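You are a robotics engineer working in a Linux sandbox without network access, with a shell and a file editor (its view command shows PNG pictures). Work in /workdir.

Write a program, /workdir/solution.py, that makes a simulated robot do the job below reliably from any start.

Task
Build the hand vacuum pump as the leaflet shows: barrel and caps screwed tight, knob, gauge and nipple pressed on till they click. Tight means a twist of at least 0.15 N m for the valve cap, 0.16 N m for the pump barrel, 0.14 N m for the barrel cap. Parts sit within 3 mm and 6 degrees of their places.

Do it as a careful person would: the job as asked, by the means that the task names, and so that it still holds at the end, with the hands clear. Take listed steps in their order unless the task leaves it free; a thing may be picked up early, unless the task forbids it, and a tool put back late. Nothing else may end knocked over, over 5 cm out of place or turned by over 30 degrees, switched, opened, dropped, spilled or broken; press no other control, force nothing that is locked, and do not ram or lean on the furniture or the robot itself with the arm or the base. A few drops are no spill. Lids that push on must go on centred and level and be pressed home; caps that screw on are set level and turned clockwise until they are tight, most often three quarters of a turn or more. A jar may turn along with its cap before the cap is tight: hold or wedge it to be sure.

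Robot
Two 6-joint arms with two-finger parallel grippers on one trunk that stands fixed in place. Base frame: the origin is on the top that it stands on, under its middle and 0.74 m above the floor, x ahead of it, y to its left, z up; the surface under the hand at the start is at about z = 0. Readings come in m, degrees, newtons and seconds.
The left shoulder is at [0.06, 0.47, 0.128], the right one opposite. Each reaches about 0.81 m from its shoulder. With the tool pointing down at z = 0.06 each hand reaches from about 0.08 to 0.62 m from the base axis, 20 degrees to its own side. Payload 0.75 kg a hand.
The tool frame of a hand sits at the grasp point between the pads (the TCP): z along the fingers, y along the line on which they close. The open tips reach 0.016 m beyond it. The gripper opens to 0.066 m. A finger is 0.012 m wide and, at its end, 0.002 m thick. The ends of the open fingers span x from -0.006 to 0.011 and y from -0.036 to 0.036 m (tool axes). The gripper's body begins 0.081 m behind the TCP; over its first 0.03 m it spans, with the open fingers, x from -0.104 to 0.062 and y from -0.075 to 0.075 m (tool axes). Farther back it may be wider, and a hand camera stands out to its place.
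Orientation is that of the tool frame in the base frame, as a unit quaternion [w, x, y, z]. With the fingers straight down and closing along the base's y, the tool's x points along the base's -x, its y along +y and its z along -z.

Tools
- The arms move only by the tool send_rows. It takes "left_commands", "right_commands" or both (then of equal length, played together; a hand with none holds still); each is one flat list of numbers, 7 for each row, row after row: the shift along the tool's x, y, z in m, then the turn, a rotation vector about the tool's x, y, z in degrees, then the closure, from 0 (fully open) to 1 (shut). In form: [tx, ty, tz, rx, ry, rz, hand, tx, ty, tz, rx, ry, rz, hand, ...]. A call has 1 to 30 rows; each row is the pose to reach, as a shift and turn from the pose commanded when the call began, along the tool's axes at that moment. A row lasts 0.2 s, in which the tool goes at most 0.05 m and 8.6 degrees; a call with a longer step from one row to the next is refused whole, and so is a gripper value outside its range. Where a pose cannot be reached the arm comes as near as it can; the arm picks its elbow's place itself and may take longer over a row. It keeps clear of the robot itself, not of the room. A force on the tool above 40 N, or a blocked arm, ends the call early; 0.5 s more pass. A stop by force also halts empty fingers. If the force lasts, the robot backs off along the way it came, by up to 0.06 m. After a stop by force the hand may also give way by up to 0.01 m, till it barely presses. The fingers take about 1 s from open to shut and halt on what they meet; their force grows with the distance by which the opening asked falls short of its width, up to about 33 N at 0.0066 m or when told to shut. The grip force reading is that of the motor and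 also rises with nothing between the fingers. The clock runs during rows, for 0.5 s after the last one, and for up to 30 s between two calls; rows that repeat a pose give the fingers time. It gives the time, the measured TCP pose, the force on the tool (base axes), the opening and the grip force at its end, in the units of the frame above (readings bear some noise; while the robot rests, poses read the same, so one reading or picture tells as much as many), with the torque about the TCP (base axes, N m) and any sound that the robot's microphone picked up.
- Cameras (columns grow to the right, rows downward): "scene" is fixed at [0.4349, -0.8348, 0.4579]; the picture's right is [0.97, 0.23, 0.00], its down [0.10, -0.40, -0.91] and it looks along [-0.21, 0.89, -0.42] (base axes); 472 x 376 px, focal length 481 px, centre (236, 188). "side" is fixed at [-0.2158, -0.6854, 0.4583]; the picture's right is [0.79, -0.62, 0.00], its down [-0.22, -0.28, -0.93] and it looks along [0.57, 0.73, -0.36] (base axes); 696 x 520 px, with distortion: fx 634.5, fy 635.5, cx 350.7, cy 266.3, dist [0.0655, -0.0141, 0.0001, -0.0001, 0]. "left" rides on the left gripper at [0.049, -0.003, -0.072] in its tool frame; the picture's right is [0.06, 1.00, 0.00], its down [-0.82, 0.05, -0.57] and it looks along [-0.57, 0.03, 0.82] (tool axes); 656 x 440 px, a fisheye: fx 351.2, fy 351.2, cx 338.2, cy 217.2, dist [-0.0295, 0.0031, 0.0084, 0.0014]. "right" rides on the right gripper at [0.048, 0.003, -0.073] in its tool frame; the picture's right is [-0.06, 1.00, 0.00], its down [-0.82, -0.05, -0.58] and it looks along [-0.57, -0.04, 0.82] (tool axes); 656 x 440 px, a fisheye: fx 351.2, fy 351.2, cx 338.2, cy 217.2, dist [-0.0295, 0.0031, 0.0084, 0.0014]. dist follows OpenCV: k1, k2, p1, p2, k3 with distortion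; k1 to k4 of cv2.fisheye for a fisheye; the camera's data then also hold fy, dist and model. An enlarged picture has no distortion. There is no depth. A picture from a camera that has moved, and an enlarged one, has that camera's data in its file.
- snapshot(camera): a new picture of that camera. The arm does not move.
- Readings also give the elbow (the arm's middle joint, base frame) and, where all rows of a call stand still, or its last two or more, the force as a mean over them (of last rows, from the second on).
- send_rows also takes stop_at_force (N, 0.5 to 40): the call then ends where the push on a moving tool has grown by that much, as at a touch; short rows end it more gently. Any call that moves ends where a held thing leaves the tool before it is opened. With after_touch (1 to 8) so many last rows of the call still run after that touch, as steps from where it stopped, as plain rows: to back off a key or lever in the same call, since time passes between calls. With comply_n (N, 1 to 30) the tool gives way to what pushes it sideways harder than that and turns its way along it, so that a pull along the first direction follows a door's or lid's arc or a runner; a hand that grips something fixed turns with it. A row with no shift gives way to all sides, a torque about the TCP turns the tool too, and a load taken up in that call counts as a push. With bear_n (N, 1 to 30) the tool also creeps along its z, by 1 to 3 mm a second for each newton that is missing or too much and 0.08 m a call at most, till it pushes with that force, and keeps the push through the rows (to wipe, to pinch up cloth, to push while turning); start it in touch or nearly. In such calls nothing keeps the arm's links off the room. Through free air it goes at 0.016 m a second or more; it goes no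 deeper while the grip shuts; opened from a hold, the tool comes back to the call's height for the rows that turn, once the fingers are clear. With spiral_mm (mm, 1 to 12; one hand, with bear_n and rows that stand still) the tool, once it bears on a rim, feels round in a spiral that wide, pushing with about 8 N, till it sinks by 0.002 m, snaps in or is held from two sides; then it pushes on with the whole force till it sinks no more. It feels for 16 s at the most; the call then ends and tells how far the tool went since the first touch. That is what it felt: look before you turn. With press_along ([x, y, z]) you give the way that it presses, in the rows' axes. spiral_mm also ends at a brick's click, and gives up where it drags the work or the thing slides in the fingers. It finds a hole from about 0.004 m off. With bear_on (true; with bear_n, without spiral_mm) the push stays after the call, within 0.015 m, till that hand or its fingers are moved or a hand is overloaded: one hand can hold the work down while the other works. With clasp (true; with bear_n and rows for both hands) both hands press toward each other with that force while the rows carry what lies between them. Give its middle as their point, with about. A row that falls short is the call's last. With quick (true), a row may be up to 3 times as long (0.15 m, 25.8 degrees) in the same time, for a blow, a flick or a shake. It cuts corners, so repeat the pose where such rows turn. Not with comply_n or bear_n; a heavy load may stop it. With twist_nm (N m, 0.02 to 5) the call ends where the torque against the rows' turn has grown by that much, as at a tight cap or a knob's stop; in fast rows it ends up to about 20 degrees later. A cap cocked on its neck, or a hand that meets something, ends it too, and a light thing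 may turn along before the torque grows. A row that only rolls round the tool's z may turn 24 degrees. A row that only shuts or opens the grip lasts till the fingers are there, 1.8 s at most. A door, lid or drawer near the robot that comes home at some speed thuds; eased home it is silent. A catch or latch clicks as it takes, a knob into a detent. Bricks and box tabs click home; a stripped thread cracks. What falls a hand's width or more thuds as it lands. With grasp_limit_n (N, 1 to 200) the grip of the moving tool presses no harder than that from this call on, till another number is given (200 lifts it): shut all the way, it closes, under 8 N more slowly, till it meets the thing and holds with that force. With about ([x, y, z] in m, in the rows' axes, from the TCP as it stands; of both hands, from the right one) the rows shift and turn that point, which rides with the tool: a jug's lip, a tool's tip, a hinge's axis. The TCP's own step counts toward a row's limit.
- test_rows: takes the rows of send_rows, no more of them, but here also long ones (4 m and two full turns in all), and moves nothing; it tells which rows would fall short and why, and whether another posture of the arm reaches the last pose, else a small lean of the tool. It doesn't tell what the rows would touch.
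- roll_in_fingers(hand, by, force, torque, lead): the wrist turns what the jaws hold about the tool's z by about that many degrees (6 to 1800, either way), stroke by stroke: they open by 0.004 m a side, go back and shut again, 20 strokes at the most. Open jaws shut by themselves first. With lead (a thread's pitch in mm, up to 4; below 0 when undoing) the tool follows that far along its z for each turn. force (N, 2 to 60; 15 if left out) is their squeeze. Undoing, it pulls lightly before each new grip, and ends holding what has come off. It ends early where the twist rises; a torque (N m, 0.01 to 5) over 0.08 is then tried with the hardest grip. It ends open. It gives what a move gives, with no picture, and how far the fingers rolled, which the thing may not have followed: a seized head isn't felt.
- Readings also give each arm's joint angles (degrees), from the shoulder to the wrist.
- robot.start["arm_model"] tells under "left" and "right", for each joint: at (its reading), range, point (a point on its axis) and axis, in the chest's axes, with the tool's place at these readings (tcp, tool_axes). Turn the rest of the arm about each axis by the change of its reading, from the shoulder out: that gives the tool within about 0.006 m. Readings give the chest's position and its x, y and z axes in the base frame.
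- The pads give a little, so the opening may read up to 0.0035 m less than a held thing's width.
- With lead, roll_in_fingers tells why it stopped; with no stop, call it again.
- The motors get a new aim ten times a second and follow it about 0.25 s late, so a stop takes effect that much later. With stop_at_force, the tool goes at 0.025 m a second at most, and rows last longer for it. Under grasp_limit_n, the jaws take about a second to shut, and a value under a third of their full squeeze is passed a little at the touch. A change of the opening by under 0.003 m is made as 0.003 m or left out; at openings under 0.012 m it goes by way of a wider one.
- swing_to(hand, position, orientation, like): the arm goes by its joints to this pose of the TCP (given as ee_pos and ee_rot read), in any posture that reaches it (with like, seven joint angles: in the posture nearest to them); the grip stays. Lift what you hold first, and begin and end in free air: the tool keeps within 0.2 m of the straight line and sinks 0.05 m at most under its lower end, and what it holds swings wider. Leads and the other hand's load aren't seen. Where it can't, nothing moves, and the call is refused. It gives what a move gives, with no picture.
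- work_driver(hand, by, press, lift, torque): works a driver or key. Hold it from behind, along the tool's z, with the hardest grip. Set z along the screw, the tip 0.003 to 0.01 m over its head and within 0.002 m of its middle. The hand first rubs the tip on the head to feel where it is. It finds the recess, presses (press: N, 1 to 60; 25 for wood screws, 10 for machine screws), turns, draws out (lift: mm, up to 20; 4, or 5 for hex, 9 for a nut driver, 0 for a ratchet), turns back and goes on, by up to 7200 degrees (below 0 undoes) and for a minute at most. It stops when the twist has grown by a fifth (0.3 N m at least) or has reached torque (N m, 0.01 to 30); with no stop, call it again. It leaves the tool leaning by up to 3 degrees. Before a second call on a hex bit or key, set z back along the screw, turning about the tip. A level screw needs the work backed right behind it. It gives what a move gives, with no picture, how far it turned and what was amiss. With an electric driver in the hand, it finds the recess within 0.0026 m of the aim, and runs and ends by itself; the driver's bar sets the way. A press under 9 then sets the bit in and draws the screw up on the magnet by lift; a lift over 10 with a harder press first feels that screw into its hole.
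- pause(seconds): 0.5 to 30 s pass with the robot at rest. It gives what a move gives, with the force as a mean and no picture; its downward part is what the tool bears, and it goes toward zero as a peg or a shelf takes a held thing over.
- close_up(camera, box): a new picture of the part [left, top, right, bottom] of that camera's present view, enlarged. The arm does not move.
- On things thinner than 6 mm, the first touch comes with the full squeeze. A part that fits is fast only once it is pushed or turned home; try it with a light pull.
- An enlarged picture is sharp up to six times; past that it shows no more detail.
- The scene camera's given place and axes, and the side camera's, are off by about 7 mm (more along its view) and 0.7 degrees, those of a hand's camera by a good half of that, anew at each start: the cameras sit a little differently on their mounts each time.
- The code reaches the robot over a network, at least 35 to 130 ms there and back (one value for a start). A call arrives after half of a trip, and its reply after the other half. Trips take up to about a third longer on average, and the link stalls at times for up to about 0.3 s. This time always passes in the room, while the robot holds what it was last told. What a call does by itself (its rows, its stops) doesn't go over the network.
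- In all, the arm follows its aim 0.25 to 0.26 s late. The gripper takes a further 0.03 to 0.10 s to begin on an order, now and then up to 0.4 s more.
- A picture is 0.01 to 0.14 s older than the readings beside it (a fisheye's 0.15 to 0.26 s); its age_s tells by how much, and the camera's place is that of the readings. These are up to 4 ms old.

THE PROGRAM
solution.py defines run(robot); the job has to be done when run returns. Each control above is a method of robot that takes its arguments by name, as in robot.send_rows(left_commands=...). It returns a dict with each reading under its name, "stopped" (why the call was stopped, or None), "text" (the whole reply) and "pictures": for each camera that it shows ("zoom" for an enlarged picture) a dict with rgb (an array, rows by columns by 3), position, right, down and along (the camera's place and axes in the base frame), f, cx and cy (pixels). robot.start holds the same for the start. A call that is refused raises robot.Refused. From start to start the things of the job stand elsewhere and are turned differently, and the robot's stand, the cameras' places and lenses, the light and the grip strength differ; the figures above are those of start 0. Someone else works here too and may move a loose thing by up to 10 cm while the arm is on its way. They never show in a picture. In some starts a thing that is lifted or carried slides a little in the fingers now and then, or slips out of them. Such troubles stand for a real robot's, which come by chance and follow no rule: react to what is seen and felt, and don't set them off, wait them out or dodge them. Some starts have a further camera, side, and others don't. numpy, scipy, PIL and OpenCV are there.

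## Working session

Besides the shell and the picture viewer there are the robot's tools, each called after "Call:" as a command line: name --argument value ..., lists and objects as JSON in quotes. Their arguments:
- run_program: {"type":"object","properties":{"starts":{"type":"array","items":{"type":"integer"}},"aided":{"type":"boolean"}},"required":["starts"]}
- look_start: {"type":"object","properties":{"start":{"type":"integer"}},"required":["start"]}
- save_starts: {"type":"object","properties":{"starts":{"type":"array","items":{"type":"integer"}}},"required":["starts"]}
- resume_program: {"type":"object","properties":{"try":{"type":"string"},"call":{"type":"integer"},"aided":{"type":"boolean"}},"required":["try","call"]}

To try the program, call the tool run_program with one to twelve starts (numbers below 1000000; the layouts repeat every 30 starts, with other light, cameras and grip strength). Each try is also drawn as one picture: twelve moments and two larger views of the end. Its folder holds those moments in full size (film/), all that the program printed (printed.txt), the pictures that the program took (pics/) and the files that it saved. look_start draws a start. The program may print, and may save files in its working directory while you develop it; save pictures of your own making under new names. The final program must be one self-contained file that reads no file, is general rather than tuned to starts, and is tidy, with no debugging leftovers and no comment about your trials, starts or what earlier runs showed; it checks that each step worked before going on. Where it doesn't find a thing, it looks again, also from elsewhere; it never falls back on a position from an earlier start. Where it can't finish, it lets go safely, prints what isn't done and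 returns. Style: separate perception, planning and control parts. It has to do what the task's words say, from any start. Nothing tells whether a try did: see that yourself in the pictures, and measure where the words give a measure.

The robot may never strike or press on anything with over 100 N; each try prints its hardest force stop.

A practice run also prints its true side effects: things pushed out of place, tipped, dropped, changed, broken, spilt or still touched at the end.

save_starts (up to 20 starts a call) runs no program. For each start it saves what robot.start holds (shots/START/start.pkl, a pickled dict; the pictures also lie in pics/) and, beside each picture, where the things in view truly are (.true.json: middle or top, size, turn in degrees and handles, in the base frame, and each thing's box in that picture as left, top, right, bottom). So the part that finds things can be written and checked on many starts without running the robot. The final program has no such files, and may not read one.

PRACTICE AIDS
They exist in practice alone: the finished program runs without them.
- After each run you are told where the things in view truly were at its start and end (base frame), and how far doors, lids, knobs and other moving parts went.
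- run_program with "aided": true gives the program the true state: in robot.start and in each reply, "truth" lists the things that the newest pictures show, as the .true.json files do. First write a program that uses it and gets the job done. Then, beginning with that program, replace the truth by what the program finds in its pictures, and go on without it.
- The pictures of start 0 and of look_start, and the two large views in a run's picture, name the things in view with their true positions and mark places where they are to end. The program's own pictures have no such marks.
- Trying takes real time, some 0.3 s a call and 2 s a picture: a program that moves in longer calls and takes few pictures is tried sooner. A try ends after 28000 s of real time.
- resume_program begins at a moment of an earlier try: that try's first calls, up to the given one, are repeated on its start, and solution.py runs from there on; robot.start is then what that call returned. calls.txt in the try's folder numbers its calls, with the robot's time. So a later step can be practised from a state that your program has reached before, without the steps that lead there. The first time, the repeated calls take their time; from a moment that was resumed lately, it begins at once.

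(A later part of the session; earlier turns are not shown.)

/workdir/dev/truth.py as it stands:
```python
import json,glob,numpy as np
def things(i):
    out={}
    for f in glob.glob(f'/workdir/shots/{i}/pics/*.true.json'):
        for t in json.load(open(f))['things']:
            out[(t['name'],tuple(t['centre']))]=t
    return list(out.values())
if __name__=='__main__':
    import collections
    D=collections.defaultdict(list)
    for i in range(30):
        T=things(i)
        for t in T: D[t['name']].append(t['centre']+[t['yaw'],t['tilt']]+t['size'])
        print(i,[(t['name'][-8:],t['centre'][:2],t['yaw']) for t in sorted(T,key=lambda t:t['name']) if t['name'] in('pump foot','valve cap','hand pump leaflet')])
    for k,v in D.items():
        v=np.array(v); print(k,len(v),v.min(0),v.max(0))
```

View /workdir/dev/img/m_right0.png

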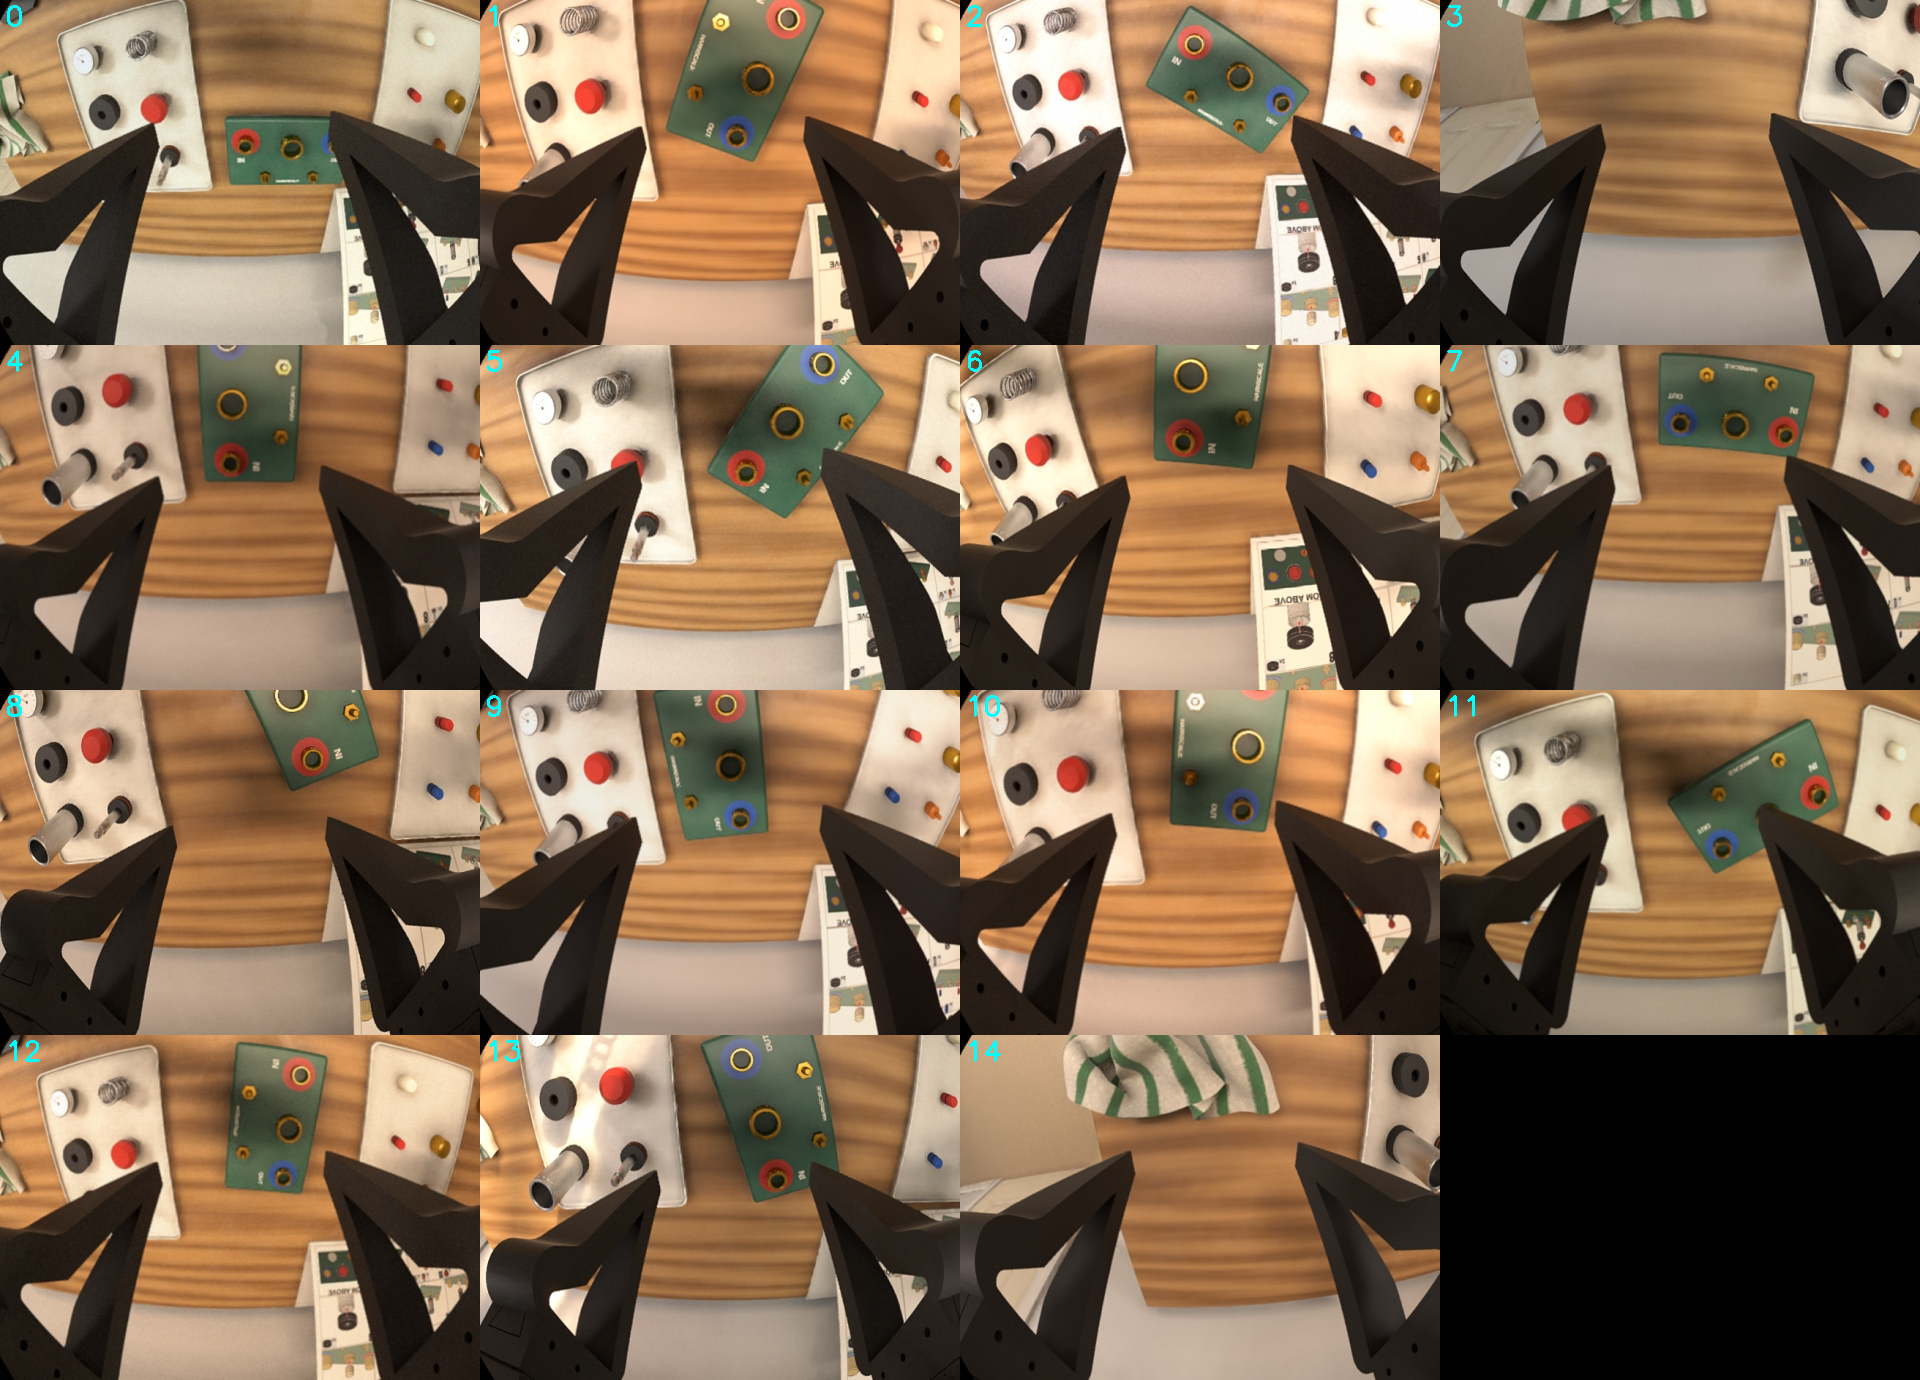

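```bash
cd /workdir; sed -i "s/\[t\['yaw'\],t\['tilt'\]\]+t\['size'\]/[t.get('yaw',0),t.get('tilt',0)]+t.get('size',[0,0,0])/; s/t\['yaw'\]) for/t.get('yaw')) for/" dev/truth.py; python3 dev/truth.py
cat > solution.py <<'E'
import numpy as np, cv2
from scipy.spatial.transform import Rotation as Rot
def run(robot):
    def save(n,p): cv2.imwrite(n+'.png',p['rgb'][:,:,::-1])
    # aim left camera at the leaflet
    R=Rot.from_euler('y',-15,degrees=True)*Rot.from_quat([0,1,0,0])
    q=R.as_quat(); q=[q[3],q[0],q[1],q[2]]
    r=robot.swing_to(hand='left',position=[0.36,0.26,0.28],orientation=q)
    print(r['text'])
    r=robot.snapshot(camera='left'); print(r['text'])
    p=r['pictures']['left']
    for j,box in enumerate([[170,100,500,440],[200,150,340,290],[330,150,470,290],[200,280,340,420],[330,280,470,420]]):
        r=robot.close_up(camera='left',box=box); print(r['text'], {k:(v.shape if k=='rgb' else v) for k,v in r['pictures']['zoom'].items()})
E
```

```text
0 [(' leaflet', [0.627, 0.26], -90.0), ('ump foot', [0.449, -0.039], 88.0), ('alve cap', [0.303, 0.365], 157.0), ('alve cap', [0.351, 0.253], -91.0)]
1 [(' leaflet', [0.627, 0.21], -90.0), ('ump foot', [0.343, -0.104], -22.0), ('alve cap', [0.275, 0.332], -14.0), ('alve cap', [0.358, 0.238], -90.0)]
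2 [(' leaflet', [0.627, 0.16], -90.0), ('ump foot', [0.381, -0.114], 56.0), ('alve cap', [0.248, 0.278], 17.0), ('alve cap', [0.358, 0.188], -90.0)]
3 [('ump foot', [0.284, 0.041], -53.0), ('alve cap', [0.124, 0.286], 42.0), ('alve cap', [0.308, 0.338], -90.0)]
4 [(' leaflet', [0.577, 0.26], -90.0), ('ump foot', [0.346, -0.075], 177.0), ('alve cap', [0.128, 0.239], 29.0), ('alve cap', [0.308, 0.288], -90.0)]
5 [(' leaflet', [0.627, 0.36], -90.0), ('ump foot', [0.329, 0.06], 146.0), ('alve cap', [0.309, 0.387], 168.0), ('alve cap', [0.358, 0.388], -90.0)]
6 [(' leaflet', [0.582, 0.233], -91.0), ('ump foot', [0.268, -0.007], 168.0), ('alve cap', [0.24, 0.388], -89.0), ('alve cap', [0.287, 0.275], -85.0)]
7 [(' leaflet', [0.627, 0.21], -90.0), ('ump foot', [0.375, -0.079], -96.0), ('alve cap', [0.241, 0.265], -83.0), ('alve cap', [0.358, 0.238], -90.0)]
8 [(' leaflet', [0.577, 0.26], -90.0), ('ump foot', [0.287, 0.008], -159.0), ('alve cap', [0.212, 0.262], 93.0), ('alve cap', [0.308, 0.288], -90.0)]
9 [(' leaflet', [0.583, 0.271], -91.0), ('ump foot', [0.326, -0.083], 4.0), ('alve cap', [0.191, 0.246], 58.0), ('alve cap', [0.294, 0.275], -102.0)]
10 [(' leaflet', [0.627, 0.31], -90.0), ('ump foot', [0.344, -0.006], -7.0), ('alve cap', [0.326, 0.462], -173.0), ('alve cap', [0.356, 0.309], -91.0)]
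11 [(' leaflet', [0.627, 0.36], -90.0), ('ump foot', [0.351, 0.094], -60.0), ('alve cap', [0.294, 0.418], 45.0), ('alve cap', [0.358, 0.388], -90.0)]
12 [(' leaflet', [0.632, 0.267], -91.0), ('ump foot', [0.329, -0.02], -6.0), ('alve cap', [0.254, 0.385], -54.0), ('alve cap', [0.34, 0.274], -88.0)]
13 [(' leaflet', [0.585, 0.237], -90.0), ('ump foot', [0.353, -0.055], -163.0), ('alve cap', [0.257, 0.315], -144.0), ('alve cap', [0.308, 0.288], -90.0)]
14 [('ump foot', [0.348, 0.085], 87.0), ('alve cap', [0.283, 0.498], 25.0), ('alve cap', [0.337, 0.362], -89.0)]
15 [(' leaflet', [0.627, 0.21], -90.0), ('ump foot', [0.38, -0.081], -156.0), ('alve cap', [0.154, 0.21], -113.0), ('alve cap', [0.358, 0.238], -90.0)]
16 [(' leaflet', [0.627, 0.36], -90.0), ('ump foot', [0.346, 0.08], -89.0), ('alve cap', [0.309, 0.372], -19.0), ('alve cap', [0.358, 0.388], -90.0)]
17 [(' leaflet', [0.577, 0.26], -90.0), ('ump foot', [0.38, -0.007], 106.0), ('alve cap', [0.194, 0.281], 143.0), ('alve cap', [0.305, 0.287], -90.0)]
18 [(' leaflet', [0.627, 0.21], -90.0), ('ump foot', [0.325, -0.05], 117.0), ('alve cap', [0.23, 0.247], -32.0), ('alve cap', [0.349, 0.243], -88.0)]
19 [(' leaflet', [0.631, 0.158], -90.0), ('ump foot', [0.314, -0.115], -76.0), ('alve cap', [0.14, 0.135], 13.0), ('alve cap', [0.352, 0.182], -91.0)]
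20 [(' leaflet', [0.582, 0.27], -90.0), ('ump foot', [0.291, -0.001], 153.0), ('alve cap', [0.12, 0.252], -124.0), ('alve cap', [0.308, 0.288], -90.0)]
21 [(' leaflet', [0.627, 0.16], -90.0), ('ump foot', [0.335, -0.101], 2.0), ('alve cap', [0.268, 0.184], -90.0), ('alve cap', [0.356, 0.184], -90.0)]
22 [(' leaflet', [0.627, 0.16], -90.0), ('ump foot', [0.404, -0.12], -108.0), ('alve cap', [0.275, 0.216], 100.0), ('alve cap', [0.358, 0.188], -90.0)]
23 [(' leaflet', [0.577, 0.26], -90.0), ('ump foot', [0.31, -0.022], -32.0), ('alve cap', [0.193, 0.232], 110.0), ('alve cap', [0.295, 0.289], -86.0)]
24 [(' leaflet', [0.577, 0.26], -90.0), ('ump foot', [0.401, -0.051], -88.0), ('alve cap', [0.225, 0.243], 60.0), ('alve cap', [0.308, 0.288], -90.0)]
25 [(' leaflet', [0.625, 0.331], -88.0), ('ump foot', [0.35, 0.011], 36.0), ('alve cap', [0.251, 0.34], -106.0), ('alve cap', [0.343, 0.303], -90.0)]
26 [(' leaflet', [0.577, 0.21], -90.0), ('ump foot', [0.376, -0.064], -104.0), ('alve cap', [0.123, 0.195], 169.0), ('alve cap', [0.308, 0.238], -90.0)]
27 [(' leaflet', [0.577, 0.26], -90.0), ('ump foot', [0.279, -0.028], -122.0), ('alve cap', [0.118, 0.232], 83.0), ('alve cap', [0.303, 0.292], -91.0)]
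28 [(' leaflet', [0.579, 0.216], -89.0), ('ump foot', [0.274, -0.054], 55.0), ('alve cap', [0.128, 0.197], -89.0), ('alve cap', [0.294, 0.245], -94.0)]
29 [(' leaflet', [0.581, 0.247], -91.0), ('ump foot', [0.323, -0.003], 111.0), ('alve cap', [0.184, 0.266], -7.0), ('alve cap', [0.297, 0.294], -93.0)]
pump foot 30 [ 2.68e-01 -1.20e-01  1.80e-02 -1.63e+02  0.00e+00  1.96e-01  1.18e-01
  3.60e-02] [4.49e-01 9.40e-02 1.80e-02 1.77e+02 0.00e+00 1.96e-01 1.18e-01 3.60e-02]
air filter 30 [ 1.88e-01  8.80e-02  1.70e-02 -1.02e+02  0.00e+00  2.40e-02  2.40e-02
  2.60e-02] [ 2.70e-01  2.92e-01  1.70e-02 -8.50e+01  0.00e+00  2.40e-02  2.40e-02
  2.60e-02]
inlet valve 30 [ 2.74e-01  8.60e-02  1.70e-02 -1.02e+02  0.00e+00  1.50e-02  1.50e-02
  2.60e-02] [ 3.58e-01  2.92e-01  1.70e-02 -8.50e+01  0.00e+00  1.50e-02  1.50e-02
  2.60e-02]
outlet valve 30 [ 3.60e-01  8.50e-02  1.70e-02 -1.02e+02  0.00e+00  1.50e-02  1.50e-02
  2.60e-02] [ 4.46e-01  2.92e-01  1.70e-02 -8.50e+01  0.00e+00  1.50e-02  1.50e-02
  2.60e-02]
piston spring 30 [ 2.12e-01 -3.32e-01  2.50e-02 -9.00e+01  0.00e+00  3.10e-02  3.10e-02
  4.20e-02] [ 2.70e-01 -1.32e-01  2.50e-02 -8.90e+01  0.00e+00  3.10e-02  3.10e-02
  4.20e-02]
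piston 30 [ 3.88e-01 -3.32e-01  4.10e-02 -9.00e+01  0.00e+00  3.30e-02  3.30e-02
  7.30e-02] [ 4.46e-01 -1.32e-01  4.10e-02 -8.90e+01  0.00e+00  3.30e-02  3.30e-02
  7.30e-02]
valve cap 60 [ 1.18e-01  1.35e-01  1.50e-02 -1.73e+02  0.00e+00  3.20e-02  3.20e-02
  2.90e-02] [3.58e-01 4.98e-01 1.90e-02 1.69e+02 0.00e+00 3.20e-02 3.20e-02 2.90e-02]
pump barrel 30 [ 3.89e-01 -4.28e-01  4.90e-02 -9.00e+01  0.00e+00  4.70e-02  4.70e-02
  9.00e-02] [ 4.46e-01 -2.28e-01  4.90e-02 -8.90e+01  0.00e+00  4.70e-02  4.70e-02
  9.00e-02]
barrel cap 30 [ 3.01e-01 -4.28e-01  1.40e-02 -9.00e+01  0.00e+00  5.20e-02  5.20e-02
  2.00e-02] [ 3.58e-01 -2.28e-01  1.40e-02 -8.90e+01  0.00e+00  5.20e-02  5.20e-02
  2.00e-02]
pump knob 30 [ 3.00e-01 -3.32e-01  2.10e-02 -9.00e+01  0.00e+00  4.00e-02  4.00e-02
  3.40e-02] [ 3.58e-01 -1.32e-01  2.10e-02 -8.90e+01  0.00e+00  4.00e-02  4.00e-02
  3.40e-02]
vacuum gauge 30 [ 2.13e-01 -4.28e-01  1.90e-02 -9.00e+01  0.00e+00  4.00e-02  4.00e-02
  2.90e-02] [ 2.70e-01 -2.28e-01  1.90e-02 -8.90e+01  0.00e+00  4.00e-02  4.00e-02
  2.90e-02]
hose nipple 30 [ 3.75e-01  1.81e-01  2.10e-02 -1.02e+02  0.00e+00  2.20e-02  2.20e-02
  3.50e-02] [ 4.46e-01  3.88e-01  2.10e-02 -8.50e+01  0.00e+00  2.20e-02  2.20e-02
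  3.50e-02]
pump valve tray 30 [ 2.96e-01  1.34e-01  6.00e-03 -1.02e+02  0.00e+00  2.20e-01  3.00e-01
  1.10e-02] [ 3.7e-01  3.4e-01  6.0e-03 -8.5e+01  0.0e+00  2.2e-01  3.0e-01  1.1e-02]
hand pump leaflet 28 [  0.577   0.158   0.133 -91.      0.      0.42    0.193   0.265] [  0.632   0.36    0.133 -88.      0.      0.42    0.193   0.265]
pump barrel tray 30 [ 3.13e-01 -3.80e-01  6.00e-03 -9.00e+01  0.00e+00  2.20e-01  3.00e-01
  1.10e-02] [ 3.7e-01 -1.8e-01  6.0e-03 -8.9e+01  0.0e+00  2.2e-01  3.0e-01  1.1e-02]
dishcloth 2 [ 0.272 -0.571  0.018  0.     0.     0.     0.     0.   ] [ 0.322 -0.521  0.018  0.     0.     0.     0.     0.   ]
```

Call:
run_program --starts '[0]'

```text
start 0: the program ran to its end; ended at 2 s after 7 calls; force stops 0; side effects: none; picture: runs/003_start0/film.png
truly, at the start (base frame, m): pump foot middle [0.449, -0.039, 0.018], turned 88.0 degrees; air filter middle [0.261, 0.16, 0.017], turned -91.0 degrees; inlet valve middle [0.349, 0.157, 0.017], turned -91.0 degrees; outlet valve middle [0.437, 0.155, 0.017], turned -91.0 degrees; piston spring middle [0.27, -0.232, 0.025], turned -90.0 degrees; piston middle [0.446, -0.232, 0.041], turned -90.0 degrees; valve cap middle [0.303, 0.365, 0.015], turned 157.0 degrees; valve cap middle [0.351, 0.253, 0.019], turned -91.0 degrees; pump barrel middle [0.446, -0.328, 0.049], turned -90.0 degrees; barrel cap middle [0.358, -0.328, 0.014], turned -90.0 degrees; pump knob middle [0.358, -0.232, 0.021], turned -90.0 degrees; vacuum gauge middle [0.27, -0.328, 0.019], turned -90.0 degrees; hose nipple middle [0.439, 0.251, 0.021], turned -91.0 degrees; pump valve tray middle [0.362, 0.205, 0.006], turned -91.0 degrees; hand pump leaflet middle [0.627, 0.26, 0.133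], turned -90.0 degrees; pump barrel tray middle [0.37, -0.28, 0.006], turned -90.0 degrees
truly, at the end (base frame, m): pump foot middle [0.449, -0.039, 0.018], turned 88.0 degrees; air filter middle [0.261, 0.16, 0.017], turned -91.0 degrees; inlet valve middle [0.349, 0.157, 0.017], turned -91.0 degrees; outlet valve middle [0.437, 0.155, 0.017], turned -91.0 degrees; piston spring middle [0.27, -0.232, 0.025], turned -90.0 degrees; piston middle [0.446, -0.232, 0.041], turned -90.0 degrees; valve cap middle [0.303, 0.365, 0.015], turned 157.0 degrees; valve cap middle [0.351, 0.253, 0.019], turned -91.0 degrees; pump barrel middle [0.446, -0.328, 0.049], turned -90.0 degrees; barrel cap middle [0.358, -0.328, 0.014], turned -90.0 degrees; pump knob middle [0.358, -0.232, 0.021], turned -90.0 degrees; vacuum gauge middle [0.27, -0.328, 0.019], turned -90.0 degrees; hose nipple middle [0.439, 0.251, 0.021], turned -91.0 degrees; pump valve tray middle [0.362, 0.205, 0.006], turned -91.0 degrees; hand pump leaflet middle [0.627, 0.26, 0.133], turned -90.0 degrees; pump barrel tray middle [0.37, -0.28, 0.006], turned -90.0 degrees
time_s: 1.2
left_ee_pos: [0.3599, 0.2563, 0.2716]
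left_ee_rot: [0.118, -0.001, 0.993, 0.006]
left_force: [5.5, -7.1, 5.5]
left_torque: [0.03, 0.16, 0.1]
left_gripper_width: 0.066
left_grasp_force: 0.0
left_joint angles: [40.4, -4.6, 0.0, 88.1, -9.2, 86.7, 40.2]
left_elbow: [0.0868, 0.4469, 0.4319]
right_ee_pos: [0.2704, -0.0994, 0.2772]
right_ee_rot: [-0.006, -0.004, 1.0, -0.009]
right_force: [-0.8, -0.3, -1.1]
right_torque: [-0.01, 0.03, -0.01]
right_gripper_width: 0.066
right_grasp_force: 0.0
right_joint angles: [60.4, 16.1, 0.0, 58.9, 0.1, 106.2, 60.0]
right_elbow: [0.129, -0.348, 0.4001]
chest position: [0.0, 0.0001, 0.128]
chest axes: [[1.0, 0.0, 0.0], [0.0, 1.0, 0.0], [0.0, 0.0, 1.0]]
taken
1.52 times; it has an f, cx and cy of its own {'position': array([0.2953, 0.2526, 0.3301]), 'right': array([-0.0622,  0.9981, -0.0011]), 'down': array([0.6597, 0.0419, 0.7503]), 'along': array([ 0.7489,  0.0459, -0.661 ]), 'f': 533.5, 'cx': 335.7, 'cy': 207.4, 'age_s': 0.208, 'rgb': (656, 656, 3)}
4.35 times; it has an f, cx and cy of its own {'position': array([0.2953, 0.2526, 0.3301]), 'right': array([-0.0622,  0.9981, -0.001 ]), 'down': array([0.6597, 0.0419, 0.7504]), 'along': array([ 0.7489,  0.046 , -0.661 ]), 'f': 1526.3, 'cx': 647.6, 'cy': 314.5, 'age_s': 0.227, 'rgb': (656, 656, 3)}
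4.37 times; it has an f, cx and cy of its own {'position': array([0.2953, 0.2526, 0.3301]), 'right': array([-0.0622,  0.9981, -0.001 ]), 'down': array([0.6597, 0.0419, 0.7504]), 'along': array([ 0.7489,  0.046 , -0.661 ]), 'f': 1535.9, 'cx': 36.9, 'cy': 314.1, 'age_s': 0.214, 'rgb': (656, 656, 3)}
3.55 times; it has an f, cx and cy of its own {'position': array([0.2953, 0.2526, 0.3301]), 'right': array([-0.0622,  0.9981, -0.001 ]), 'down': array([0.6597, 0.0419, 0.7504]), 'along': array([ 0.7489,  0.046 , -0.661 ]), 'f': 1246.5, 'cx': 624.7, 'cy': -225.7, 'age_s': 0.224, 'rgb': (656, 656, 3)}
3.58 times; it has an f, cx and cy of its own {'position': array([0.2953, 0.2526, 0.3301]), 'right': array([-0.0622,  0.9981, -0.001 ]), 'down': array([0.6597, 0.0419, 0.7504]), 'along': array([ 0.7489,  0.046 , -0.661 ]), 'f': 1258.2, 'cx': 57.4, 'cy': -227.8, 'age_s': 0.21, 'rgb': (656, 656, 3)}
```

```bash
cd /workdir; ls -R runs | head -50; cat runs/003_start0/calls.txt; python3 -c "
import cv2,glob,numpy as np
fs=sorted(glob.glob('runs/003_start0/pics/*zoom*.png')); print(fs)
ims=[cv2.imread(f)[::-1,::-1] for f in fs]
cv2.imwrite('dev/img/a.png',np.vstack([np.hstack([ims[4],ims[3]]),np.hstack([ims[2],ims[1]])]))
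"
```

```text
runs:
003_start0

runs/003_start0:
calls.txt
film
film.png
pics
printed.txt
solution.py

runs/003_start0/film:
00_0s.png
01_0s.png
02_0s.png
03_0s.png
04_0s.png
05_0s.png
06_2s.png
07_2s.png
08_2s.png
09_2s.png
10_2s.png
11_2s.png

runs/003_start0/pics:
000_left.json
000_left.png
000_right.json
000_right.png
000_scene.json
000_scene.png
000_side.json
000_side.png
002_left.json
002_left.png
003_zoom.json
003_zoom.png
004_zoom.json
004_zoom.png
005_zoom.json
005_zoom.png
006_zoom.json
006_zoom.png
007_zoom.json
007_zoom.png
1 1.2 s swing_to
2 1.3 s snapshot
3 1.4 s close_up
4 1.5 s close_up
5 1.6 s close_up
6 1.7 s close_up
7 1.8 s close_up
['runs/003_start0/pics/003_zoom.png', 'runs/003_start0/pics/004_zoom.png', 'runs/003_start0/pics/005_zoom.png', 'runs/003_start0/pics/006_zoom.png', 'runs/003_start0/pics/007_zoom.png']
```

View /workdir/dev/img/a.png

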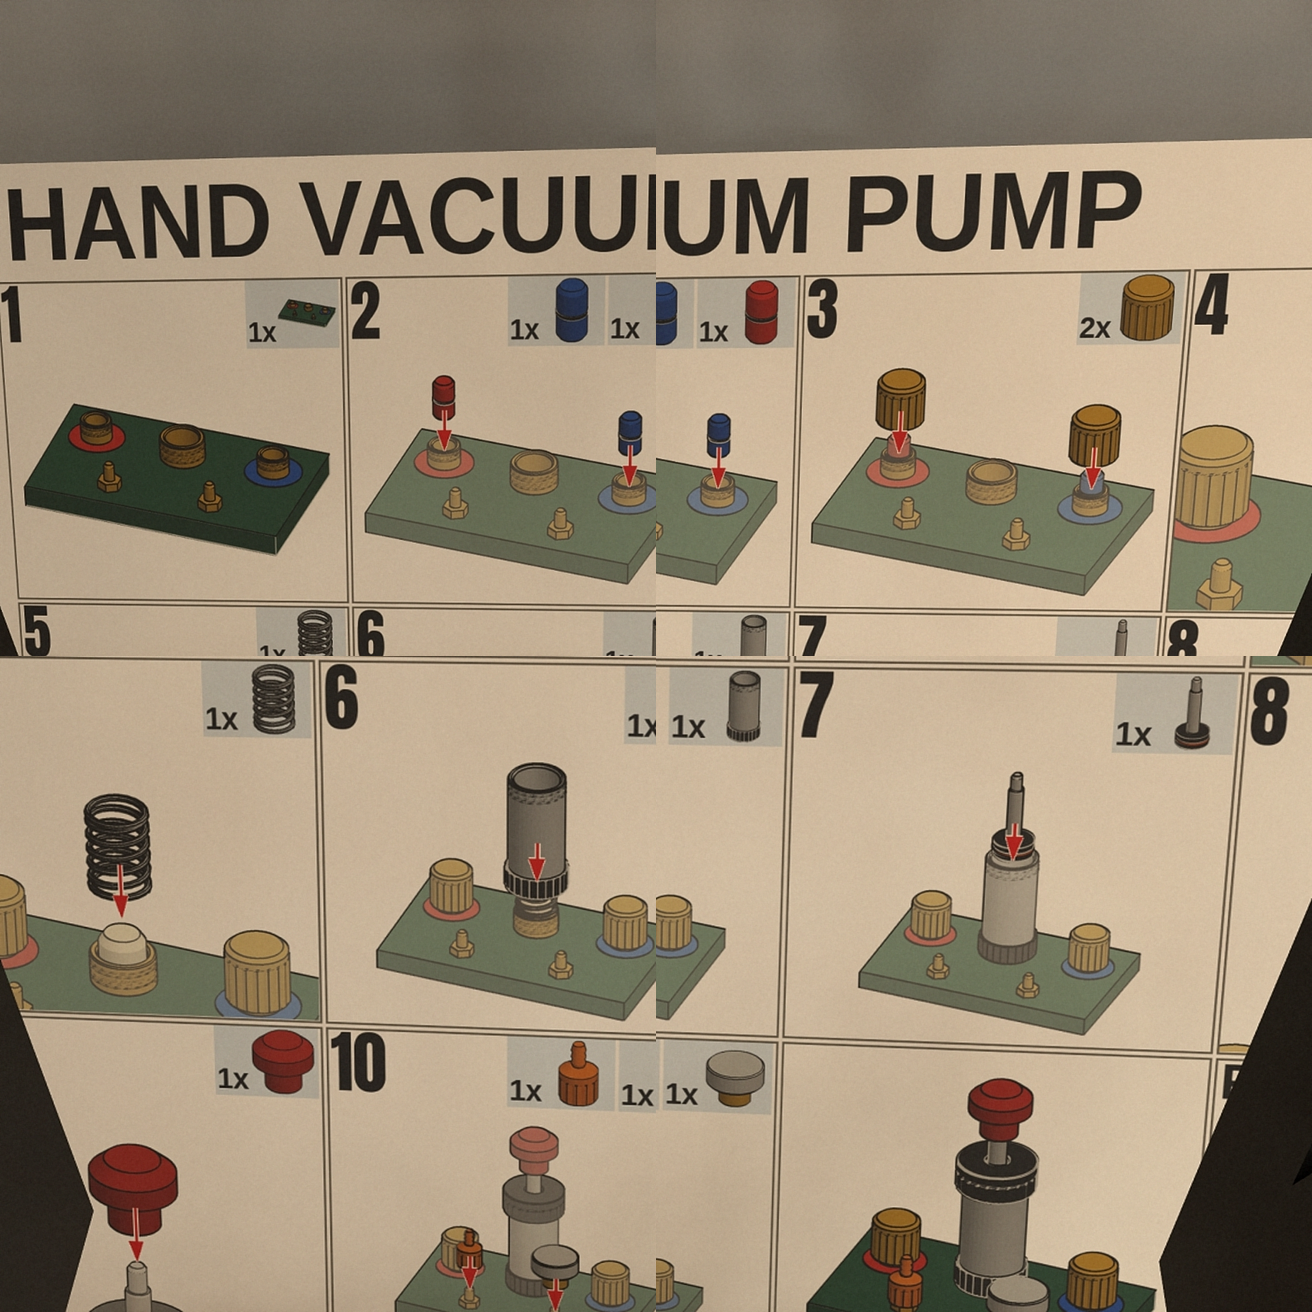

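```bash
cd /workdir; cat > solution.py <<'E'
import numpy as np, cv2
from scipy.spatial.transform import Rotation as Rot
def run(robot):
    T={t['name']:t for t in robot.start['truth']} if isinstance(robot.start['truth'],list) else {t['name']:t for t in robot.start['truth']['things']}
    print(robot.start['truth'])
    def zoom(cam,P,rad,name):
        p=robot.snapshot(camera=cam)['pictures'][cam]
        d=np.array(P)-p['position']; x,y,z=d@p['right'],d@p['down'],d@p['along']
        r=np.hypot(x,y); th=np.arctan2(r,z)
        s=th/r if p.get('model')=='fisheye' else 1/z
        u,v=p['cx']+p['f']*x*s,p['cy']+p['f']*y*s
        h=rad/np.linalg.norm(d)*p['f']
        try:
            z=robot.close_up(camera=cam,box=[int(u-h),int(v-h),int(u+h),int(v+h)])['pictures']['zoom']
            cv2.imwrite(name+'.png',z['rgb'][:,:,::-1])
        except robot.Refused as e: print(name,e)
    for n in ['piston spring','piston','pump barrel','barrel cap','pump knob','vacuum gauge']:
        zoom('scene',T[n]['centre'],0.055,'s_'+n.replace(' ','_'))
    L=T['hand pump leaflet']['centre']
    R=Rot.from_euler('y',-15,degrees=True)*Rot.from_quat([0,1,0,0])
    q=R.as_quat(); q=[q[3],q[0],q[1],q[2]]
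    r=robot.swing_to(hand='left',position=[L[0]-0.27,L[1]-0.12,0.25],orientation=q)
    zoom('left',[L[0]-0.02,L[1]-0.12,0.15],0.10,'l_a')
    zoom('left',[L[0]-0.07,L[1]-0.10,0.05],0.10,'l_b')
E
```

```text
(no output)
```

Call:
run_program --starts '[0,10]' --aided true

```text
start 0: the program ran to its end; ended at 3 s after 17 calls; force stops 0; side effects: none; picture: runs/004_start0/film.png
truly, at the start (base frame, m): pump foot middle [0.449, -0.039, 0.018], turned 88.0 degrees; air filter middle [0.261, 0.16, 0.017], turned -91.0 degrees; inlet valve middle [0.349, 0.157, 0.017], turned -91.0 degrees; outlet valve middle [0.437, 0.155, 0.017], turned -91.0 degrees; piston spring middle [0.27, -0.232, 0.025], turned -90.0 degrees; piston middle [0.446, -0.232, 0.041], turned -90.0 degrees; valve cap middle [0.303, 0.365, 0.015], turned 157.0 degrees; valve cap middle [0.351, 0.253, 0.019], turned -91.0 degrees; pump barrel middle [0.446, -0.328, 0.049], turned -90.0 degrees; barrel cap middle [0.358, -0.328, 0.014], turned -90.0 degrees; pump knob middle [0.358, -0.232, 0.021], turned -90.0 degrees; vacuum gauge middle [0.27, -0.328, 0.019], turned -90.0 degrees; hose nipple middle [0.439, 0.251, 0.021], turned -91.0 degrees; pump valve tray middle [0.362, 0.205, 0.006], turned -91.0 degrees; hand pump leaflet middle [0.627, 0.26, 0.133], turned -90.0 degrees; pump barrel tray middle [0.37, -0.28, 0.006], turned -90.0 degrees
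truly, at the end (base frame, m): pump foot middle [0.449, -0.039, 0.018], turned 88.0 degrees; air filter middle [0.261, 0.16, 0.017], turned -91.0 degrees; inlet valve middle [0.349, 0.157, 0.017], turned -91.0 degrees; outlet valve middle [0.437, 0.155, 0.017], turned -91.0 degrees; piston spring middle [0.27, -0.232, 0.025], turned -90.0 degrees; piston middle [0.446, -0.232, 0.041], turned -90.0 degrees; valve cap middle [0.303, 0.365, 0.015], turned 157.0 degrees; valve cap middle [0.351, 0.253, 0.019], turned -91.0 degrees; pump barrel middle [0.446, -0.328, 0.049], turned -90.0 degrees; barrel cap middle [0.358, -0.328, 0.014], turned -90.0 degrees; pump knob middle [0.358, -0.232, 0.021], turned -90.0 degrees; vacuum gauge middle [0.27, -0.328, 0.019], turned -90.0 degrees; hose nipple middle [0.439, 0.251, 0.021], turned -91.0 degrees; pump valve tray middle [0.362, 0.205, 0.006], turned -91.0 degrees; hand pump leaflet middle [0.627, 0.26, 0.133], turned -90.0 degrees; pump barrel tray middle [0.37, -0.28, 0.006], turned -90.0 degrees
[{'name': 'pump foot', 'centre': [0.449, -0.039, 0.018], 'size': [0.196, 0.118, 0.036], 'yaw': 88.0, 'tilt': 0, 'foot_top_z': [0.0, 0.036]}, {'name': 'air filter', 'centre': [0.261, 0.16, 0.017], 'size': [0.024, 0.024, 0.026], 'yaw': -91.0, 'tilt': 0, 'foot_top_z': [0.004, 0.03]}, {'name': 'inlet valve', 'centre': [0.349, 0.157, 0.017], 'size': [0.015, 0.015, 0.026], 'yaw': -91.0, 'tilt': 0, 'foot_top_z': [0.004, 0.03]}, {'name': 'outlet valve', 'centre': [0.437, 0.155, 0.017], 'size': [0.015, 0.015, 0.026], 'yaw': -91.0, 'tilt': 0, 'foot_top_z': [0.004, 0.03]}, {'name': 'piston spring', 'centre': [0.27, -0.232, 0.025], 'size': [0.031, 0.031, 0.042], 'yaw': -90.0, 'tilt': 0, 'foot_top_z': [0.004, 0.046]}, {'name': 'piston', 'centre':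 [0.446, -0.232, 0.041], 'size': [0.033, 0.033, 0.073], 'yaw': -90.0, 'tilt': 0, 'foot_top_z': [0.004, 0.077]}, {'name': 'valve cap', 'centre': [0.303, 0.365, 0.015], 'size': [0.032, 0.032, 0.029], 'yaw': 157.0, 'tilt': 0, 'foot_top_z': [0.0, 0.029]}, {'name': 'valve cap', 'centre': [0.351, 0.253, 0.019], 'size': [0.032, 0.032, 0.029], 'yaw': -91.0, 'tilt': 0, 'foot_top_z': [0.004, 0.033]}, {'name': 'pump barrel', 'centre': [0.446, -0.328, 0.049], 'size': [0.047, 0.047, 0.09], 'yaw': -90.0, 'tilt': 0, 'foot_top_z': [0.004, 0.094]}, {'name': 'barrel cap', 'centre': [0.358, -0.328, 0.014], 'size': [0.052, 0.052, 0.02], 'yaw': -90.0, 'tilt': 0, 'foot_top_z': [0.004, 0.024]}, {'name': 'pump knob', 'centre': [0.358, -0.232, 0.021], 'size': [0.04, 0.04, 0.034], 'yaw': -90.0, 'tilt': 0, 'foot_top_z': [0.004, 0.038]}, {'name': 'vacuum gauge', 'centre': [0.27, -0.328, 0.019], 'size': [0.04, 0.04, 0.029], 'yaw': -90.0, 'tilt': 0, 'foot_top_z': [0.004, 0.033]}, {'name': 'hose nipple', 'centre': [0.439, 0.251, 0.021], 'size': [0.022, 0.022, 0.035], 'yaw': -91.0, 'tilt': 0, 'foot_top_z': [0.004, 0.039]}, {'name': 'pump valve tray', 'centre': [0.362, 0.205, 0.006], 'size': [0.22, 0.3, 0.011], 'yaw': -91.0, 'tilt': 0, 'foot_top_z': [0.0, 0.011]}, {'name': 'hand pump leaflet', 'centre': [0.627, 0.26, 0.133], 'size': [0.42, 0.193, 0.265], 'yaw': -90.0, 'tilt': 0, 'foot_top_z': [0.0, 0.265]}, {'name': 'pump barrel tray', 'centre': [0.37, -0.28, 0.006], 'size': [0.22, 0.3, 0.011], 'yaw': -90.0, 'tilt': 0, 'foot_top_z': [0.0, 0.011]}]

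start 10: the program ran to its end; ended at 2 s after 17 calls; force stops 0; side effects: none; picture: runs/004_start10/film.png
truly, at the start (base frame, m): pump foot middle [0.344, -0.006, 0.018], turned -7.0 degrees; air filter middle [0.267, 0.214, 0.017], turned -91.0 degrees; inlet valve middle [0.355, 0.213, 0.017], turned -91.0 degrees; outlet valve middle [0.443, 0.212, 0.017], turned -91.0 degrees; piston spring middle [0.27, -0.182, 0.025], turned -90.0 degrees; piston middle [0.446, -0.182, 0.041], turned -90.0 degrees; valve cap middle [0.326, 0.462, 0.015], turned -173.0 degrees; valve cap middle [0.356, 0.309, 0.019], turned -91.0 degrees; pump barrel middle [0.446, -0.278, 0.049], turned -90.0 degrees; barrel cap middle [0.358, -0.278, 0.014], turned -90.0 degrees; pump knob middle [0.358, -0.182, 0.021], turned -90.0 degrees; vacuum gauge middle [0.27, -0.278, 0.019], turned -90.0 degrees; hose nipple middle [0.444, 0.308, 0.021], turned -91.0 degrees; pump barrel tray middle [0.37, -0.23, 0.006], turned -90.0 degrees; pump valve tray middle [0.368, 0.261, 0.006], turned -91.0 degrees; hand pump leaflet middle [0.627, 0.31, 0.133], turned -90.0 degrees
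truly, at the end (base frame, m): pump foot middle [0.344, -0.006, 0.018], turned -7.0 degrees; air filter middle [0.267, 0.214, 0.017], turned -91.0 degrees; inlet valve middle [0.355, 0.213, 0.017], turned -91.0 degrees; outlet valve middle [0.443, 0.212, 0.017], turned -91.0 degrees; piston spring middle [0.27, -0.182, 0.025], turned -90.0 degrees; piston middle [0.446, -0.182, 0.041], turned -90.0 degrees; valve cap middle [0.326, 0.462, 0.015], turned -173.0 degrees; valve cap middle [0.356, 0.309, 0.019], turned -91.0 degrees; pump barrel middle [0.446, -0.278, 0.049], turned -90.0 degrees; barrel cap middle [0.358, -0.278, 0.014], turned -90.0 degrees; pump knob middle [0.358, -0.182, 0.021], turned -90.0 degrees; vacuum gauge middle [0.27, -0.278, 0.019], turned -90.0 degrees; hose nipple middle [0.444, 0.308, 0.021], turned -91.0 degrees; pump valve tray middle [0.368, 0.261, 0.006], turned -91.0 degrees; pump barrel tray middle [0.37, -0.23, 0.006], turned -90.0 degrees; hand pump leaflet middle [0.627, 0.31, 0.133], turned -90.0 degrees
[{'name': 'pump foot', 'centre': [0.344, -0.006, 0.018], 'size': [0.196, 0.118, 0.036], 'yaw': -7.0, 'tilt': 0, 'foot_top_z': [0.0, 0.036]}, {'name': 'air filter', 'centre': [0.267, 0.214, 0.017], 'size': [0.024, 0.024, 0.026], 'yaw': -91.0, 'tilt': 0, 'foot_top_z': [0.004, 0.03]}, {'name': 'inlet valve', 'centre': [0.355, 0.213, 0.017], 'size': [0.015, 0.015, 0.026], 'yaw': -91.0, 'tilt': 0, 'foot_top_z': [0.004, 0.03]}, {'name': 'outlet valve', 'centre': [0.443, 0.212, 0.017], 'size': [0.015, 0.015, 0.026], 'yaw': -91.0, 'tilt': 0, 'foot_top_z': [0.004, 0.03]}, {'name': 'piston spring', 'centre': [0.27, -0.182, 0.025], 'size': [0.031, 0.031, 0.042], 'yaw': -90.0, 'tilt': 0, 'foot_top_z': [0.004, 0.046]}, {'name': 'piston', 'centre':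 [0.446, -0.182, 0.041], 'size': [0.033, 0.033, 0.073], 'yaw': -90.0, 'tilt': 0, 'foot_top_z': [0.004, 0.077]}, {'name': 'valve cap', 'centre': [0.326, 0.462, 0.015], 'size': [0.032, 0.032, 0.029], 'yaw': -173.0, 'tilt': 0, 'foot_top_z': [0.0, 0.029]}, {'name': 'valve cap', 'centre': [0.356, 0.309, 0.019], 'size': [0.032, 0.032, 0.029], 'yaw': -91.0, 'tilt': 0, 'foot_top_z': [0.004, 0.033]}, {'name': 'pump barrel', 'centre': [0.446, -0.278, 0.049], 'size': [0.047, 0.047, 0.09], 'yaw': -90.0, 'tilt': 0, 'foot_top_z': [0.004, 0.094]}, {'name': 'barrel cap', 'centre': [0.358, -0.278, 0.014], 'size': [0.052, 0.052, 0.02], 'yaw': -90.0, 'tilt': 0, 'foot_top_z': [0.004, 0.024]}, {'name': 'pump knob', 'centre': [0.358, -0.182, 0.021], 'size': [0.04, 0.04, 0.034], 'yaw': -90.0, 'tilt': 0, 'foot_top_z': [0.004, 0.038]}, {'name': 'vacuum gauge', 'centre': [0.27, -0.278, 0.019], 'size': [0.04, 0.04, 0.029], 'yaw': -90.0, 'tilt': 0, 'foot_top_z': [0.004, 0.033]}, {'name': 'hose nipple', 'centre': [0.444, 0.308, 0.021], 'size': [0.022, 0.022, 0.035], 'yaw': -91.0, 'tilt': 0, 'foot_top_z': [0.004, 0.039]}, {'name': 'pump barrel tray', 'centre': [0.37, -0.23, 0.006], 'size': [0.22, 0.3, 0.011], 'yaw': -90.0, 'tilt': 0, 'foot_top_z': [0.0, 0.011]}, {'name': 'pump valve tray', 'centre': [0.368, 0.261, 0.006], 'size': [0.22, 0.3, 0.011], 'yaw': -91.0, 'tilt': 0, 'foot_top_z': [0.0, 0.011]}, {'name': 'hand pump leaflet', 'centre': [0.627, 0.31, 0.133], 'size': [0.42, 0.193, 0.265], 'yaw': -90.0, 'tilt': 0, 'foot_top_z': [0.0, 0.265]}]
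```

```bash
cd /workdir; ls runs/004_start0; python3 -c "
import cv2,glob,numpy as np
fs=sorted(glob.glob('runs/004_start0/**/s_*.png',recursive=True)); print(fs)
ims=[cv2.resize(cv2.imread(f),(470,470)) for f in fs]
cv2.imwrite('dev/img/a.png',np.vstack([np.hstack(ims[:3]),np.hstack(ims[3:])]))
fs=sorted(glob.glob('runs/004_start10/**/l_*.png',recursive=True))
ims=[cv2.resize(cv2.imread(f),(656,656))[::-1,::-1] for f in fs]
cv2.imwrite('dev/img/b.png',np.hstack(ims))
"
```

```text
calls.txt
film
film.png
l_a.png
l_b.png
pics
printed.txt
s_barrel_cap.png
s_piston.png
s_piston_spring.png
s_pump_barrel.png
s_pump_knob.png
s_vacuum_gauge.png
solution.py
['runs/004_start0/s_barrel_cap.png', 'runs/004_start0/s_piston.png', 'runs/004_start0/s_piston_spring.png', 'runs/004_start0/s_pump_barrel.png', 'runs/004_start0/s_pump_knob.png', 'runs/004_start0/s_vacuum_gauge.png']
```

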